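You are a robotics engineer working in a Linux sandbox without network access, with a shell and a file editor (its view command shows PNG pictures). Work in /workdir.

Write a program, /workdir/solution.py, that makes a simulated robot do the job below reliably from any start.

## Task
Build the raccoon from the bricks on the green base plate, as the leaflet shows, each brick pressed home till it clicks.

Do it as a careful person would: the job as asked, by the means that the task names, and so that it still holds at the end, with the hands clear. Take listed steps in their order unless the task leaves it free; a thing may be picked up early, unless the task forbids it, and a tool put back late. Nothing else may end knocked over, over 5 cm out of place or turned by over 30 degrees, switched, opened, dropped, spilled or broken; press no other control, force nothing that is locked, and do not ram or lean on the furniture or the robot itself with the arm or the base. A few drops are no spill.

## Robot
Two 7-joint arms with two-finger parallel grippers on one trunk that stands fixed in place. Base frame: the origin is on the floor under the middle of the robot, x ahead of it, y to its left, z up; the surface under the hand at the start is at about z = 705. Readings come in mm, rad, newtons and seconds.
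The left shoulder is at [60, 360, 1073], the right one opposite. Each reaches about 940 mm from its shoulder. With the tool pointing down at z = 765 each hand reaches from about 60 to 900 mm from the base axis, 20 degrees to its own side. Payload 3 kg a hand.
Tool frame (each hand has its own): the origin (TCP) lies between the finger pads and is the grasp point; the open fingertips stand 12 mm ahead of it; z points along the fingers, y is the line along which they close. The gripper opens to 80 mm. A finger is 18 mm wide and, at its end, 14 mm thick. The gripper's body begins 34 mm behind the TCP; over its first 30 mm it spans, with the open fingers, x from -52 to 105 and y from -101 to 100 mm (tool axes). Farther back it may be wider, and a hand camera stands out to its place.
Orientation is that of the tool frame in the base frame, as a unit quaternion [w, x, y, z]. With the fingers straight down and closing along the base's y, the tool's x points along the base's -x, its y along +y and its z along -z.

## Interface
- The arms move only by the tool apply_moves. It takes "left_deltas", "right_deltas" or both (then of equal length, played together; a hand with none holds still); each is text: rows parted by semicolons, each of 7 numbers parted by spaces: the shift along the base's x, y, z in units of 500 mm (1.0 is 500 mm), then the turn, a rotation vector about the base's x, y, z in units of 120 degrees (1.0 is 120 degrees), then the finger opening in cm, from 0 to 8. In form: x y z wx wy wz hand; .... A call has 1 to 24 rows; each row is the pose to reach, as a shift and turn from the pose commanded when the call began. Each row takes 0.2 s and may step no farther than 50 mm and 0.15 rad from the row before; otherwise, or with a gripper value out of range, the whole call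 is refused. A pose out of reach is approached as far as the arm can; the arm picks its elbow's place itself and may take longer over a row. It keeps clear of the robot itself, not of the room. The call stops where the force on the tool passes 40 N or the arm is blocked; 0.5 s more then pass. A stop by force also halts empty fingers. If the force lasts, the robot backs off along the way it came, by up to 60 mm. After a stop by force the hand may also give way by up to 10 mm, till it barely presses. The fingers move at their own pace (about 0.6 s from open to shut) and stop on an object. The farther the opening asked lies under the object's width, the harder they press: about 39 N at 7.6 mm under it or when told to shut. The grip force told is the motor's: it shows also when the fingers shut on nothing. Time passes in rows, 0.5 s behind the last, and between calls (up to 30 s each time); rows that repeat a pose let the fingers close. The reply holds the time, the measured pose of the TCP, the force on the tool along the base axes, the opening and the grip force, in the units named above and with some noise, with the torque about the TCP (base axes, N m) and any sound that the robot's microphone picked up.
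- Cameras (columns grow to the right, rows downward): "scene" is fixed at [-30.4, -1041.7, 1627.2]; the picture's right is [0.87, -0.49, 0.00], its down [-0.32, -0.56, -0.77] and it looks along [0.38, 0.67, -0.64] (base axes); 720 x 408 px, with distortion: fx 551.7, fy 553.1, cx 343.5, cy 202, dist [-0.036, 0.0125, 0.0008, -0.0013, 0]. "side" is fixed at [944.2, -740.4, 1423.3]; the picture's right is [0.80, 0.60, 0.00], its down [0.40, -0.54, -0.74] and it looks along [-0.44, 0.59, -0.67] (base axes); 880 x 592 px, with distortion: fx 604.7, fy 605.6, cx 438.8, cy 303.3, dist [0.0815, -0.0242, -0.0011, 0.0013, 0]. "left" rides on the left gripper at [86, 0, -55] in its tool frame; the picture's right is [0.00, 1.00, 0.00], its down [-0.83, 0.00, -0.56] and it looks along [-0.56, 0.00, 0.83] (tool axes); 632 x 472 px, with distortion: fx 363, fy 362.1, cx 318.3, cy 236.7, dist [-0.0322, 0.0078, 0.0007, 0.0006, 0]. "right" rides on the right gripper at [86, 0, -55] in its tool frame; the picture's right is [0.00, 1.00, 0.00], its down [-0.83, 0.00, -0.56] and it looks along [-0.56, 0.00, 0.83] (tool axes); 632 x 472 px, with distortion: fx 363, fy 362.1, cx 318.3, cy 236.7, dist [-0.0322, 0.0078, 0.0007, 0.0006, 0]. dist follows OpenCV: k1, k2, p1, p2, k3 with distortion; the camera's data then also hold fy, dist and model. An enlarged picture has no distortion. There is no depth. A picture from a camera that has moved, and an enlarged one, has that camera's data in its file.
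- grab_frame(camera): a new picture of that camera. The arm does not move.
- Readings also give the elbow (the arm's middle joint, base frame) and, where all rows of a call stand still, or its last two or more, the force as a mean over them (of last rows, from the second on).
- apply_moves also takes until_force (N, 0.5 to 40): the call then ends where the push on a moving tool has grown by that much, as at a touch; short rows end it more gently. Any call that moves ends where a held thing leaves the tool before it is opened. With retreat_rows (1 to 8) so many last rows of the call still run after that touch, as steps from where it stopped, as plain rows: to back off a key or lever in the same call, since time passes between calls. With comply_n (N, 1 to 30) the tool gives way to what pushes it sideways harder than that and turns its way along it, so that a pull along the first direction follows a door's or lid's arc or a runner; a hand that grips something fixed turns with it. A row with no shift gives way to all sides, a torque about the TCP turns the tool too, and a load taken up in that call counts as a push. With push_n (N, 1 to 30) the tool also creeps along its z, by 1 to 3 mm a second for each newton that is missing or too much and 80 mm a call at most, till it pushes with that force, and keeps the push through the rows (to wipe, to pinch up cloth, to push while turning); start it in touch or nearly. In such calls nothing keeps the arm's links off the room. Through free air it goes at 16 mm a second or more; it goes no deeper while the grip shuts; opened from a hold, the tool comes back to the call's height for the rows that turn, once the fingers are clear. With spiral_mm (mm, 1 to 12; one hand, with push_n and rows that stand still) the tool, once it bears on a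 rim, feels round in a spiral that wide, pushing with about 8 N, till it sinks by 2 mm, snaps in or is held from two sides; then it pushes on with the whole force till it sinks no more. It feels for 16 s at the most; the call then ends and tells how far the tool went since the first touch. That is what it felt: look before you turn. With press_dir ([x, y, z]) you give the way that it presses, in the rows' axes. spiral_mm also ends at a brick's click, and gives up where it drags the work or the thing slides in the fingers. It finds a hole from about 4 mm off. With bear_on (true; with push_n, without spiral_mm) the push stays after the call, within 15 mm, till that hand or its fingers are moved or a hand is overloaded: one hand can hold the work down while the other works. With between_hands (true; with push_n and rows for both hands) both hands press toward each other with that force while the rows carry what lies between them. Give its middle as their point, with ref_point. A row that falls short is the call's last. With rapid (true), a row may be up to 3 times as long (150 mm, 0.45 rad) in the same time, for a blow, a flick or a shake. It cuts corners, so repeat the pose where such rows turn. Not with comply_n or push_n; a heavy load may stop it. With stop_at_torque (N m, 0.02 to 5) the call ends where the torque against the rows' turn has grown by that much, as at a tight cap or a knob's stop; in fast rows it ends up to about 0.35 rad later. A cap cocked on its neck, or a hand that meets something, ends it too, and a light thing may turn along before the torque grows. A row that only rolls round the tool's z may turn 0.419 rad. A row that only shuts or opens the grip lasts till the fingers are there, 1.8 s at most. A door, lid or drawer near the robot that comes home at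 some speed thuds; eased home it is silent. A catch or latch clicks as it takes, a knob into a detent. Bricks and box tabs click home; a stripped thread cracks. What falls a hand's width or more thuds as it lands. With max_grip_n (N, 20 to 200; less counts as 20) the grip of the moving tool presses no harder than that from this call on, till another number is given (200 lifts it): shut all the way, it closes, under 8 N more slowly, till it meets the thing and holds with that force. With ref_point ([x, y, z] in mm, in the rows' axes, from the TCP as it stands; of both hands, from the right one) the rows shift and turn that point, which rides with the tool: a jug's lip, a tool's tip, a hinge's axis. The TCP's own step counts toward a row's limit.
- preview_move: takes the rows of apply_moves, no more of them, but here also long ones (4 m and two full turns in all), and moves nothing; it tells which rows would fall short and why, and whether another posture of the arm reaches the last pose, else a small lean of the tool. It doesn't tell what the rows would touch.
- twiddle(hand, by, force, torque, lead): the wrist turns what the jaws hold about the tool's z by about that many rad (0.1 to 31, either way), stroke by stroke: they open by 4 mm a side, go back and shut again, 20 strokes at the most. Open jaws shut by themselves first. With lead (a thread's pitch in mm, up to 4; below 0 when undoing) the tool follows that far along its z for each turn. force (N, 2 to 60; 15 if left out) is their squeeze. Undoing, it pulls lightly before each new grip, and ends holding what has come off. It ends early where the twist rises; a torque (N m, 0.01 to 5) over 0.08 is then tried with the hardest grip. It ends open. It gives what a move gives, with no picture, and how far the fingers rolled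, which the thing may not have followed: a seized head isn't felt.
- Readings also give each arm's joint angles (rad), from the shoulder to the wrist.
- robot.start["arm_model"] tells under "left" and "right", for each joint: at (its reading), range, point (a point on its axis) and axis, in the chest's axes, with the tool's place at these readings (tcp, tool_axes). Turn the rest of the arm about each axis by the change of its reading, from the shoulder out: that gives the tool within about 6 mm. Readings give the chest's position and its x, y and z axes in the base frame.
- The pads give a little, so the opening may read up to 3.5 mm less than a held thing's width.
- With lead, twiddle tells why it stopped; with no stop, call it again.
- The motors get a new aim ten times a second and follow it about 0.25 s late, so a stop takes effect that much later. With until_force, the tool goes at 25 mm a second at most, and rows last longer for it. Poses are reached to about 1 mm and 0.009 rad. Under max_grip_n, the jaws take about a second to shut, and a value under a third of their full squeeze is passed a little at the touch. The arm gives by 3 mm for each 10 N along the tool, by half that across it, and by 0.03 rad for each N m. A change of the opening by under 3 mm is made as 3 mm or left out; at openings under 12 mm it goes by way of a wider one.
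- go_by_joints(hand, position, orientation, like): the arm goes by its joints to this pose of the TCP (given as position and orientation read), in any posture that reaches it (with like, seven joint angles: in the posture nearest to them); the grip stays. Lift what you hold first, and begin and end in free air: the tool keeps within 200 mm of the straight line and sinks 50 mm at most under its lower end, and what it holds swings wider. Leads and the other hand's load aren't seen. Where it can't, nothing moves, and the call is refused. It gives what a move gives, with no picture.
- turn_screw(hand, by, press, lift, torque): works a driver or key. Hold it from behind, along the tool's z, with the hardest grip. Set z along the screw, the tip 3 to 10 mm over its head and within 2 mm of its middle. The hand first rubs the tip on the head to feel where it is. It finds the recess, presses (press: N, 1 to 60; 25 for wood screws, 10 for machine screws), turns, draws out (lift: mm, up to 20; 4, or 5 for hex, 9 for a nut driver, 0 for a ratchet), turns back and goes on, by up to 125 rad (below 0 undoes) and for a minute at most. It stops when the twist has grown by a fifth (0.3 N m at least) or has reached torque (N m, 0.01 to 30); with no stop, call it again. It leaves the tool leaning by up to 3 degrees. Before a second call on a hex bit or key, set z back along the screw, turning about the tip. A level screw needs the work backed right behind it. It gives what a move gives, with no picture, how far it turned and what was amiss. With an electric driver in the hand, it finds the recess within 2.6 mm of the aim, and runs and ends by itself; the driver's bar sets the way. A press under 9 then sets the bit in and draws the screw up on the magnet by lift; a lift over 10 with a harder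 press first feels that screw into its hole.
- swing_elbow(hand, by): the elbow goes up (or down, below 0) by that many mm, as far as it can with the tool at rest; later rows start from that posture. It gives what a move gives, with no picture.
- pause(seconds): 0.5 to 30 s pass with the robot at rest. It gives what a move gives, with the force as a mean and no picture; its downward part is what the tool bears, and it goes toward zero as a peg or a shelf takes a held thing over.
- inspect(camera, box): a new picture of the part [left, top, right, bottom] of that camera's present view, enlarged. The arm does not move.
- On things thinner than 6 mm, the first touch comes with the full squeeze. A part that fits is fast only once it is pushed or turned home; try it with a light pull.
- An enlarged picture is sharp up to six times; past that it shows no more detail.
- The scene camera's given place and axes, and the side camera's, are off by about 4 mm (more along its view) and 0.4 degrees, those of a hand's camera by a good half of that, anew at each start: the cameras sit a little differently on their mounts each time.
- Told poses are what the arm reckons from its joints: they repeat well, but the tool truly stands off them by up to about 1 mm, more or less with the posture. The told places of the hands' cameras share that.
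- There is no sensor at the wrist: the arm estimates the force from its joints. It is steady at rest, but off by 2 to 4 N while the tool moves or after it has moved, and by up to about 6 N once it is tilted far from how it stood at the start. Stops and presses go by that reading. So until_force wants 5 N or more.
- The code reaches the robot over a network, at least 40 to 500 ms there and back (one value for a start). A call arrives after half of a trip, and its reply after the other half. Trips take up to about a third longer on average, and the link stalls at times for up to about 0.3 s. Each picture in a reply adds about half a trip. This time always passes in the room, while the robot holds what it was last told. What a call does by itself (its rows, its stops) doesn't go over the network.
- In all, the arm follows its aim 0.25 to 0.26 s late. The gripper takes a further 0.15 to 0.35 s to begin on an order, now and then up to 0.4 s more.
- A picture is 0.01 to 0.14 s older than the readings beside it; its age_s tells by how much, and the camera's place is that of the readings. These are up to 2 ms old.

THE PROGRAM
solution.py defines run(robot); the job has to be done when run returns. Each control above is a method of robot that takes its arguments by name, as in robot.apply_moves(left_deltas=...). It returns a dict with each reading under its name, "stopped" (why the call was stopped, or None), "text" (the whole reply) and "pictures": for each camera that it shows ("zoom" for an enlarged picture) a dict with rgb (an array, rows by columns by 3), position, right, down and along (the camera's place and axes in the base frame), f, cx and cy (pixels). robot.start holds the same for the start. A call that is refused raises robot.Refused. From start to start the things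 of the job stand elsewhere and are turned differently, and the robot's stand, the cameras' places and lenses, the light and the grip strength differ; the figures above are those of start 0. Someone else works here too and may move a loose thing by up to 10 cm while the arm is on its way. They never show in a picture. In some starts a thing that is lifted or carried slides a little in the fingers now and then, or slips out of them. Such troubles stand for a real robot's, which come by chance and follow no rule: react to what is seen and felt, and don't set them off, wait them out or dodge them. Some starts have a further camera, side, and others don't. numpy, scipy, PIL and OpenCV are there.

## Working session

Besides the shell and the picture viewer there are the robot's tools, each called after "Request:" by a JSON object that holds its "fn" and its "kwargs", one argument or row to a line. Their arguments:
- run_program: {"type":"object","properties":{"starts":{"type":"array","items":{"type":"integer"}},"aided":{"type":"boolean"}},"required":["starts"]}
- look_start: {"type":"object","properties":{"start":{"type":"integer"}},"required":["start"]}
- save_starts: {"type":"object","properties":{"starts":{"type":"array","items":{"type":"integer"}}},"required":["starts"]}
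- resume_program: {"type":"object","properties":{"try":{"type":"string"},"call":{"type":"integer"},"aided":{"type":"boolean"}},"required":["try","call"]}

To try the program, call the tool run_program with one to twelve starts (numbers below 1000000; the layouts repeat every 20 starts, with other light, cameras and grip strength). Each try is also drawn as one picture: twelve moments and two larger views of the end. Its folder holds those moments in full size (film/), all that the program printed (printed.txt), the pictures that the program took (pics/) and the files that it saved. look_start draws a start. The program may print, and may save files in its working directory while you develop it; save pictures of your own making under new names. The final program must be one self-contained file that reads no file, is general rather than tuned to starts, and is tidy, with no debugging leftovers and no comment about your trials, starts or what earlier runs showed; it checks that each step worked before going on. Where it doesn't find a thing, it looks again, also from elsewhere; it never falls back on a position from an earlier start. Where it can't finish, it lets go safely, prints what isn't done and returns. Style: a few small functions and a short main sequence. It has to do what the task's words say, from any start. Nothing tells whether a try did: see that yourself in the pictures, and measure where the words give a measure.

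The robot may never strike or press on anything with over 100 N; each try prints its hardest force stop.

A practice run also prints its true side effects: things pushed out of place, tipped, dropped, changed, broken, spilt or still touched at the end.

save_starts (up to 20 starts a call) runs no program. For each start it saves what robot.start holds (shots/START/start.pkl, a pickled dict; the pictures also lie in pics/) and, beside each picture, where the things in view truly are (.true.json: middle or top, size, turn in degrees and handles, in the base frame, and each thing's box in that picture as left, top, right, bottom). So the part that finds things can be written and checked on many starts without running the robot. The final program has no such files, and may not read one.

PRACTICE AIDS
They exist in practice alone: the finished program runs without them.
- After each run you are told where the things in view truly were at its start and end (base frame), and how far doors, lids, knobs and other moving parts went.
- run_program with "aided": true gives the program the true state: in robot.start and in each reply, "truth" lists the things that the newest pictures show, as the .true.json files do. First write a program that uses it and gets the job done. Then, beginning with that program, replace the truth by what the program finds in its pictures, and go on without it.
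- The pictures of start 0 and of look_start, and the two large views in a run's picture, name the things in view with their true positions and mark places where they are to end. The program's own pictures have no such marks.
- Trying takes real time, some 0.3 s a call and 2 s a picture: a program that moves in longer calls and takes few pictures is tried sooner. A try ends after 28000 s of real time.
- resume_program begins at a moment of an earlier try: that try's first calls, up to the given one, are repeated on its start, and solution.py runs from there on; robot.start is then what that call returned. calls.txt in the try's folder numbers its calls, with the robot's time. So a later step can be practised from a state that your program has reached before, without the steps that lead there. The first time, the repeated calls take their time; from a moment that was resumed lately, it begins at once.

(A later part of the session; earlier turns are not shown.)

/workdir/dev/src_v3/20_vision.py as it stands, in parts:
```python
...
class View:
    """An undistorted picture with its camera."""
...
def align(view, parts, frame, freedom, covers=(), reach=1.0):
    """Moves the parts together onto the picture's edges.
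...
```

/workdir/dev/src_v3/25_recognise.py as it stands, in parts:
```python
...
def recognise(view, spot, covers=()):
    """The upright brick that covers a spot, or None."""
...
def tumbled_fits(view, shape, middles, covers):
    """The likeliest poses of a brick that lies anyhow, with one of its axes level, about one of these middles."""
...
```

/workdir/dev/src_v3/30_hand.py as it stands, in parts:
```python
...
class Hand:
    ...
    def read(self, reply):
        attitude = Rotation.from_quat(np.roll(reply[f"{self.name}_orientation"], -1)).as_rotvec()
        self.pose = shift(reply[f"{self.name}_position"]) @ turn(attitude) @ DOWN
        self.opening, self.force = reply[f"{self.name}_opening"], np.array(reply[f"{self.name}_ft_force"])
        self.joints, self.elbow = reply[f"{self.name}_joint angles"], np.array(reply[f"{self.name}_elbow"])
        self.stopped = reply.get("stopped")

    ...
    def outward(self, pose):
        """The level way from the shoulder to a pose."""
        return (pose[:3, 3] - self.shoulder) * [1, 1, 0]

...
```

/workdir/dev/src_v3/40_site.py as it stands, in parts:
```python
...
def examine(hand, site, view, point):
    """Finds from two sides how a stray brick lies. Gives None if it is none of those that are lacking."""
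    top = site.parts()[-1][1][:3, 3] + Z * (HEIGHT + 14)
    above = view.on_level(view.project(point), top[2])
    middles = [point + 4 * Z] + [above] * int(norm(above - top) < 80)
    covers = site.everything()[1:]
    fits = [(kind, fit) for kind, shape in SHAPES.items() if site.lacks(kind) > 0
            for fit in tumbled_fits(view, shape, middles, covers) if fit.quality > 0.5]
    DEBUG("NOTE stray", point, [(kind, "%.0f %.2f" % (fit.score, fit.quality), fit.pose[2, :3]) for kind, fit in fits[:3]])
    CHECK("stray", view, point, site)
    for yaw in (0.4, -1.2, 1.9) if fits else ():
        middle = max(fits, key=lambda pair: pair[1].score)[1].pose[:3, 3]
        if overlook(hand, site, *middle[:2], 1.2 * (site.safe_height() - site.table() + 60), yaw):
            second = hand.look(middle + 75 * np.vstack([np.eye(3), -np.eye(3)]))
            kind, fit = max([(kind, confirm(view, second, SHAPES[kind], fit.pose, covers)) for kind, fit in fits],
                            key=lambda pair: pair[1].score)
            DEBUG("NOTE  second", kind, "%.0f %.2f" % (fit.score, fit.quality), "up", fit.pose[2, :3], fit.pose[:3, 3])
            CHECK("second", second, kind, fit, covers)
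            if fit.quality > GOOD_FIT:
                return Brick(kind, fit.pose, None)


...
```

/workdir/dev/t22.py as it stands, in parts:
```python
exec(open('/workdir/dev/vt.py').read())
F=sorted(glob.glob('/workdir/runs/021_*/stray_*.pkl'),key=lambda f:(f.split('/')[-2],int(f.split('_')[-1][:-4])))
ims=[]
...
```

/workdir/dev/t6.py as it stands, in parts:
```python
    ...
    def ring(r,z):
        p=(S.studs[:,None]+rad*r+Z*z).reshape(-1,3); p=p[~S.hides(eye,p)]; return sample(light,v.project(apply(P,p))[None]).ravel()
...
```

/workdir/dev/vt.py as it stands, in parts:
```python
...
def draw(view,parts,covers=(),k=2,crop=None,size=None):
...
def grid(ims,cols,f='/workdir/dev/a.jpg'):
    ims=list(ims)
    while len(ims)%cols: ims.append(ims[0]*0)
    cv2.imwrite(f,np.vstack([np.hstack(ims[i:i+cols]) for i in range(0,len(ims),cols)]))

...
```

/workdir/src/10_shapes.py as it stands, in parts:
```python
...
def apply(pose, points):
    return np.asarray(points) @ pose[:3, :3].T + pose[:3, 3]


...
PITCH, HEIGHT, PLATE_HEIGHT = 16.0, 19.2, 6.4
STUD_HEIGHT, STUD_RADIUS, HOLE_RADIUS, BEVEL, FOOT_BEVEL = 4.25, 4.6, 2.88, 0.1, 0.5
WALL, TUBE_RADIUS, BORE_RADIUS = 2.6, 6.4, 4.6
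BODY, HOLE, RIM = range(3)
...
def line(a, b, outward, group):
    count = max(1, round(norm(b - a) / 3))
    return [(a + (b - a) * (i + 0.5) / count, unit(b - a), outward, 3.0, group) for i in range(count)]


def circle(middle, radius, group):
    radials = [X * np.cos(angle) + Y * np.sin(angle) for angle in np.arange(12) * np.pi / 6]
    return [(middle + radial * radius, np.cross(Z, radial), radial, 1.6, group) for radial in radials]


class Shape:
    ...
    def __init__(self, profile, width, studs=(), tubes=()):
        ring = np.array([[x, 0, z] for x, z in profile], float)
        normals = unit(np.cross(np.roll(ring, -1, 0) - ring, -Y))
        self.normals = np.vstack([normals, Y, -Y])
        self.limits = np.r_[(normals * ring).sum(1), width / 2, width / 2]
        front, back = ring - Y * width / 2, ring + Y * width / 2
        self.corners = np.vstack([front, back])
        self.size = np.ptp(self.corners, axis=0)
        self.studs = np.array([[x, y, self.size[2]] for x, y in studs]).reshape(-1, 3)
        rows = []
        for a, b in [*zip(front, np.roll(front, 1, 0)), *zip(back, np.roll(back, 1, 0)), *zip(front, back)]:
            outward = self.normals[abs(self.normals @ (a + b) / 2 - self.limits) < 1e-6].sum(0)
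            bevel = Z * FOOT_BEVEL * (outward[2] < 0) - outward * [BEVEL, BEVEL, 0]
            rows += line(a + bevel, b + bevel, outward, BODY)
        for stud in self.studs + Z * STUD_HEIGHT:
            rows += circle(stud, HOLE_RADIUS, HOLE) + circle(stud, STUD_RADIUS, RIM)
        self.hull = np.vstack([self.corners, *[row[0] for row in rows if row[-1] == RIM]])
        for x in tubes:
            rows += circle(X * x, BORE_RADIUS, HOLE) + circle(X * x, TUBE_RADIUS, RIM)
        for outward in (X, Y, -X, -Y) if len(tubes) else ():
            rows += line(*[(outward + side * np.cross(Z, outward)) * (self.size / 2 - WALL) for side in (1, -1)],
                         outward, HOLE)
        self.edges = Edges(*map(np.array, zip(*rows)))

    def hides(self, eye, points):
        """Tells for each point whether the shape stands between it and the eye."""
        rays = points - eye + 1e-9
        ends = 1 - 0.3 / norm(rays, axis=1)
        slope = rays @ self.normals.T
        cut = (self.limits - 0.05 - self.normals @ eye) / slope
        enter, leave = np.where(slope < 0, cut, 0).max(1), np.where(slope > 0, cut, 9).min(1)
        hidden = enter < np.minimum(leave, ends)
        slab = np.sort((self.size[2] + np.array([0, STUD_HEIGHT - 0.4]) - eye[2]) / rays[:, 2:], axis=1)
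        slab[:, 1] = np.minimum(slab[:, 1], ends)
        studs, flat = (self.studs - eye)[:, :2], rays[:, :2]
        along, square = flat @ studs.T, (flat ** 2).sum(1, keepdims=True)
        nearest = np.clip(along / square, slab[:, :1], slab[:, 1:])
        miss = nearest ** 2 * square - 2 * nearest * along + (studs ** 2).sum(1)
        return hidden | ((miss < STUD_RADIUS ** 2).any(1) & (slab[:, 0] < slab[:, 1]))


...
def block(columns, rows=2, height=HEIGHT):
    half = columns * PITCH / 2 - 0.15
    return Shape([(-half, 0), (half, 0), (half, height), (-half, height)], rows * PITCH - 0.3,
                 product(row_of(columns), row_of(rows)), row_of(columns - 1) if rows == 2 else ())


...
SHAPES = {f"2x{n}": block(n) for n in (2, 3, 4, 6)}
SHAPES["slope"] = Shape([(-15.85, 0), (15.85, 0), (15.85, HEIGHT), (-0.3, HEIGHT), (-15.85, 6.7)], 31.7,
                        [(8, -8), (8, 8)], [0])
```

View /workdir/dev/a.jpg

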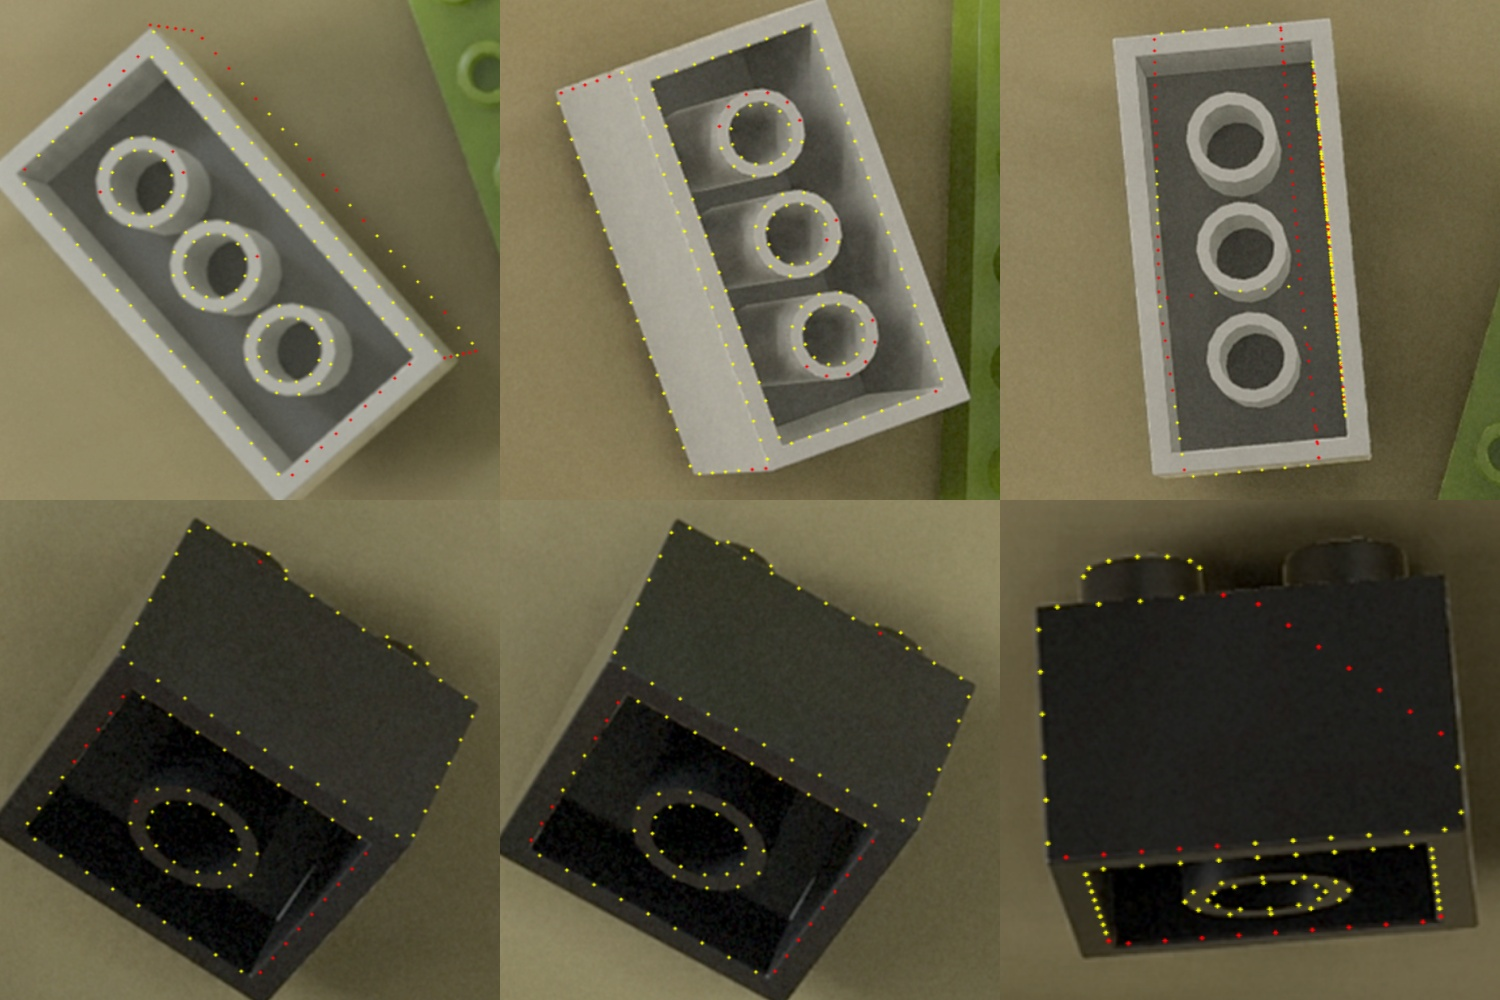

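```bash
cd /workdir; python3 - <<'EOF'
s=open('/workdir/src/10_shapes.py').read()
s=s.replace("BEVEL, FOOT_BEVEL = 4.25, 4.6, 2.88, 0.1, 0.5","BEVEL, FOOT = 4.25, 4.6, 2.88, 0.1, 0.5")
s=s.replace("WALL, TUBE_RADIUS, BORE_RADIUS = 2.6, 6.4, 4.6","WALL, TUBE_RADIUS, BORE_RADIUS = 3.1, 6.6, 4.7")
s=s.replace('''        self.size = np.ptp(self.corners, axis=0)
        self.studs = np.array([[x, y, self.size[2]] for x, y in studs]).reshape(-1, 3)''','''        self.size, self.top = np.ptp(self.corners, axis=0), ring[:, 2].max()
        self.studs = np.array([[x, y, self.top] for x, y in studs]).reshape(-1, 3)''')
s=s.replace('''            bevel = Z * FOOT_BEVEL * (outward[2] < 0) - outward * [BEVEL, BEVEL, 0]
            rows += line(a + bevel, b + bevel, outward, BODY)''','''            rows += line(*[a, b] - outward * [BEVEL, BEVEL, 0], outward, BODY)''')
s=s.replace('''circle(X * x, BORE_RADIUS, HOLE) + circle(X * x, TUBE_RADIUS, RIM)''','''circle(X * x + Z * FOOT, BORE_RADIUS, HOLE) + circle(X * x + Z * FOOT, TUBE_RADIUS, RIM)''')
s=s.replace('''            rows += line(*[(outward + side * np.cross(Z, outward)) * (self.size / 2 - WALL) for side in (1, -1)],
                         outward, HOLE)''','''            ends = (outward + np.outer((1, -1), np.cross(Z, outward))) * (self.size / 2 - WALL)
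            rows += line(*ends + Z * FOOT, outward, HOLE)''')
s=s.replace("(self.size[2] + np.array(","(self.top + np.array(")
s=s.replace("[(-half, 0), (half, 0),","[(-half, FOOT), (half, FOOT),").replace("[(-15.85, 0), (15.85, 0),","[(-15.85, FOOT), (15.85, FOOT),")
open('/workdir/src/10_shapes.py','w').write(s)
EOF
grep -n "size\[2\]\|\.size" src/[2-5]*.py | grep -v "view.size\|lens.size\|self.size" | cut -c1-160
cat > dev/t23.py <<'EOF'
exec(open('/workdir/dev/vt.py').read())
F=sorted(glob.glob('/workdir/runs/021_*/stray_*.pkl'),key=lambda f:(f.split('/')[-2],int(f.split('_')[-1][:-4])))
ims=[];D=[]
for i in (13,17,18,2,7,0):
    d=pickle.load(open(F[i],'rb')); v=View(d['first']); t=time.time()
    k=d['lacks'][0]
    fits=tumbled_fits(v,SHAPES[k],[d['point']+4*Z],[])
    print(i,k,'%.1fs'%(time.time()-t),[("%.0f %.2f"%(f.score,f.quality),f.pose[2,:3].round(1).tolist()) for f in fits[:3]])
    ims.append(draw(v,[(SHAPES[k],fits[0].pose)],k=2,crop=30,size=(400,400))); D.append((v,k,fits[0].pose))
grid(ims,3)
src=open('/workdir/src/10_shapes.py').read()
for W,T,B in [(3.1,6.6,4.7),(2.9,6.6,4.7),(3.3,6.6,4.7),(3.1,6.4,4.7),(3.1,6.8,4.7),(3.1,6.6,4.5),(3.1,6.6,4.9)]:
    exec(src.replace("= 3.1, 6.6, 4.7","= %f,%f,%f"%(W,T,B)))
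    print(W,T,B,np.array([align(v,[(SHAPES[k],p)],p,TUMBLING)[1] for v,k,p in D]).round(3))
EOF
python3 dev/t23.py
```

```text
src/25_recognise.py:69:        spare = round(shape.size[0] / PITCH) - 2
src/25_recognise.py:83:    rolls, yaws = (np.linspace(0, 2 * np.pi, count, endpoint=False) for count in (24, 24 + 6 * round(shape.size[0] / PITCH)))
src/40_site.py:42:        return (abs(apply(inv(self.pose), brick.pose[:3, 3])) > PLATE.size / 2 + 15)[:2].any()
src/40_site.py:121:        if np.allclose(sorted(sides), PLATE.size[1::-1], rtol=0.25):
13 2x4 3.3s [('198 0.97', [0.0, 0.0, -1.0]), ('-7 0.54', [0.5, -0.2, -0.9]), ('-53 0.45', [-0.7, -0.1, -0.7])]
17 2x4 3.5s [('183 0.87', [-0.0, -0.0, -1.0]), ('76 0.67', [0.9, 0.1, 0.5]), ('65 0.67', [-0.0, -0.9, -0.5])]
18 2x4 3.6s [('191 0.96', [-0.0, -0.0, -1.0]), ('86 0.67', [-1.0, 0.0, 0.0]), ('7 0.56', [0.9, 0.3, -0.0])]
2 slope 1.6s [('135 0.94', [0.7, -0.0, -0.8]), ('35 0.66', [-0.9, 0.1, -0.5]), ('10 0.58', [-0.9, -0.1, -0.5])]
7 slope 1.6s [('136 0.94', [0.7, -0.0, -0.8]), ('35 0.66', [-0.9, 0.1, -0.5]), ('13 0.58', [-0.9, -0.1, -0.5])]
0 slope 1.5s [('105 0.84', [0.6, 0.0, -0.8]), ('21 0.64', [0.6, -0.0, 0.8]), ('16 0.61', [-0.9, 0.0, -0.5])]
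3.1 6.6 4.7 [0.97 0.87 0.95 0.94 0.94 0.84]
2.9 6.6 4.7 [0.97 0.88 0.96 0.93 0.93 0.83]
3.3 6.6 4.7 [0.93 0.83 0.88 0.93 0.94 0.84]
3.1 6.4 4.7 [0.97 0.87 0.95 0.93 0.94 0.84]
3.1 6.8 4.7 [0.97 0.87 0.95 0.93 0.94 0.84]
3.1 6.6 4.5 [0.97 0.87 0.96 0.93 0.93 0.84]
3.1 6.6 4.9 [0.93 0.84 0.89 0.94 0.94 0.83]
```

View /workdir/dev/a.jpg

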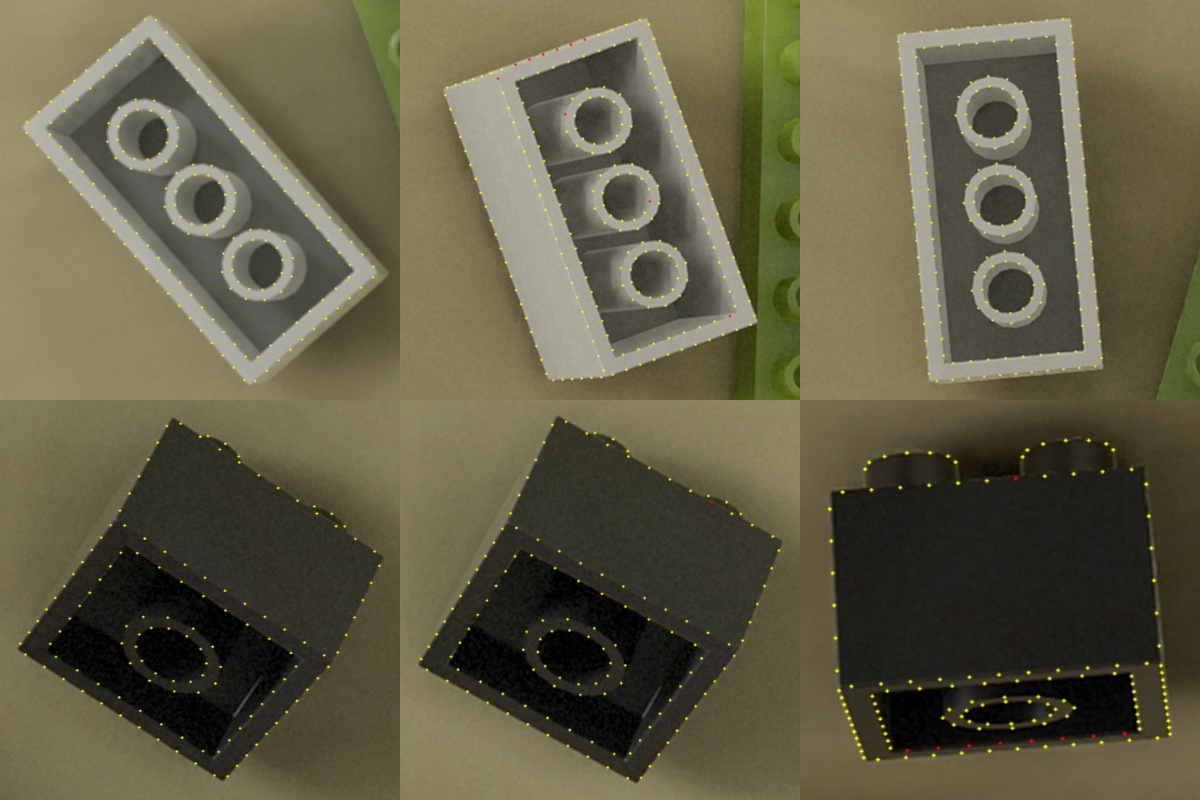

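```bash
cd /workdir; sed -i 's/= 3.1, 6.6, 4.7/= 3.0, 6.6, 4.6/' src/10_shapes.py; cat > dev/t24.py <<'EOF'
exec(open('/workdir/dev/vt.py').read())
F=sorted(glob.glob('/workdir/runs/021_*/stray_*.pkl'),key=lambda f:(f.split('/')[-2],int(f.split('_')[-1][:-4])))
for i in (1,14,15,16,30,32,34,35,36,38,41,13,17,18,2,7,0):
    d=pickle.load(open(F[i],'rb')); v=View(d['first']); out=[]
    for k in ('2x2','slope','2x4'):
        f=tumbled_fits(v,SHAPES[k],[d['point']+4*Z],[])[0]
        out.append("%s %.0f q%.2f low %.0f"%(k,f.score,f.quality,apply(f.pose,SHAPES[k].hull)[:,2].min()-705))
    b=locate; seen=[]
    def DEBUG(*a): seen.append(a[1:3])
    recognise(v,d['point']-14*Z)
    print(i,out,'| upright',seen)
EOF
python3 dev/t24.py; python3 - <<'EOF'
import glob,re,numpy as np
for pat in (r'recognise \w+ q (\S+)',r'hover q (\S+)',r'VERIFY q (\S+)'):
    q=np.array([float(x) for f in glob.glob('/workdir/runs/01[57]_*/log.txt')+glob.glob('/workdir/runs/020_*/log.txt') for x in re.findall(pat,open(f).read())])
    print(pat,len(q),dict(zip(np.arange(.3,1,.05).round(2).tolist(),np.histogram(q,np.arange(.3,1.01,.05))[0].tolist())))
EOF
```

```text
1 ['2x2 30 q0.64 low -9', 'slope 27 q0.62 low -4', '2x4 13 q0.57 low -12'] | upright [('slope', 'q 0.33')]
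14 ['2x2 56 q0.68 low 5', 'slope 57 q0.70 low 2', '2x4 64 q0.64 low 5'] | upright [('slope', 'q 0.45')]
15 ['2x2 35 q0.64 low 17', 'slope 41 q0.65 low 16', '2x4 52 q0.65 low -6'] | upright [('slope', 'q 0.49')]
16 ['2x2 21 q0.61 low 9', 'slope 20 q0.59 low -10', '2x4 140 q0.78 low 3'] | upright [('slope', 'q 0.44')]
30 ['2x2 4 q0.56 low 5', 'slope 7 q0.58 low 4', '2x4 11 q0.57 low 3'] | upright [('slope', 'q 0.41')]
32 ['2x2 -7 q0.53 low 11', 'slope 22 q0.60 low 11', '2x4 30 q0.60 low -14'] | upright [('slope', 'q 0.28')]
34 ['2x2 -64 q0.37 low 15', 'slope -32 q0.43 low 23', '2x4 -70 q0.38 low -13'] | upright [('slope', 'q 0.30')]
35 ['2x2 -35 q0.44 low 3', 'slope -18 q0.48 low 2', '2x4 -46 q0.47 low -13'] | upright [('slope', 'q 0.32')]
36 ['2x2 -20 q0.51 low 9', 'slope 5 q0.56 low 15', '2x4 -13 q0.53 low 5'] | upright [('slope', 'q 0.34')]
38 ['2x2 -40 q0.44 low 13', 'slope 8 q0.57 low 8', '2x4 -16 q0.52 low -19'] | upright [('slope', 'q 0.25')]
41 ['2x2 -50 q0.41 low 4', 'slope -0 q0.55 low 11', '2x4 -21 q0.51 low -10'] | upright [('slope', 'q 0.27')]
13 ['2x2 8 q0.57 low -2', 'slope 71 q0.80 low 0', '2x4 201 q0.97 low -2'] | upright [('2x4', 'q 0.47')]
17 ['2x2 65 q0.74 low 1', 'slope 65 q0.74 low 1', '2x4 188 q0.88 low 1'] | upright [('2x4', 'q 0.53')]
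18 ['2x2 56 q0.69 low 19', 'slope 51 q0.73 low 2', '2x4 194 q0.96 low 1'] | upright [('2x4', 'q 0.54')]
2 ['2x2 136 q0.93 low -10', 'slope 136 q0.93 low 0', '2x4 -23 q0.51 low -17'] | upright [('slope', 'q 0.57')]
7 ['2x2 136 q0.93 low -10', 'slope 136 q0.93 low 0', '2x4 -17 q0.52 low -16'] | upright [('slope', 'q 0.61')]
0 ['2x2 107 q0.84 low -9', 'slope 107 q0.84 low 1', '2x4 -5 q0.54 low -13'] | upright [('slope', 'q 0.51')]
recognise \w+ q (\S+) 1101 {0.3: 24, 0.35: 14, 0.4: 11, 0.45: 20, 0.5: 16, 0.55: 1, 0.6: 0, 0.65: 5, 0.7: 10, 0.75: 42, 0.8: 185, 0.85: 356, 0.9: 331, 0.95: 60}
hover q (\S+) 291 {0.3: 0, 0.35: 0, 0.4: 0, 0.45: 0, 0.5: 0, 0.55: 0, 0.6: 0, 0.65: 0, 0.7: 0, 0.75: 0, 0.8: 25, 0.85: 89, 0.9: 141, 0.95: 30}
VERIFY q (\S+) 274 {0.3: 0, 0.35: 0, 0.4: 0, 0.45: 0, 0.5: 0, 0.55: 0, 0.6: 0, 0.65: 5, 0.7: 16, 0.75: 25, 0.8: 82, 0.85: 91, 0.9: 54, 0.95: 1}
```

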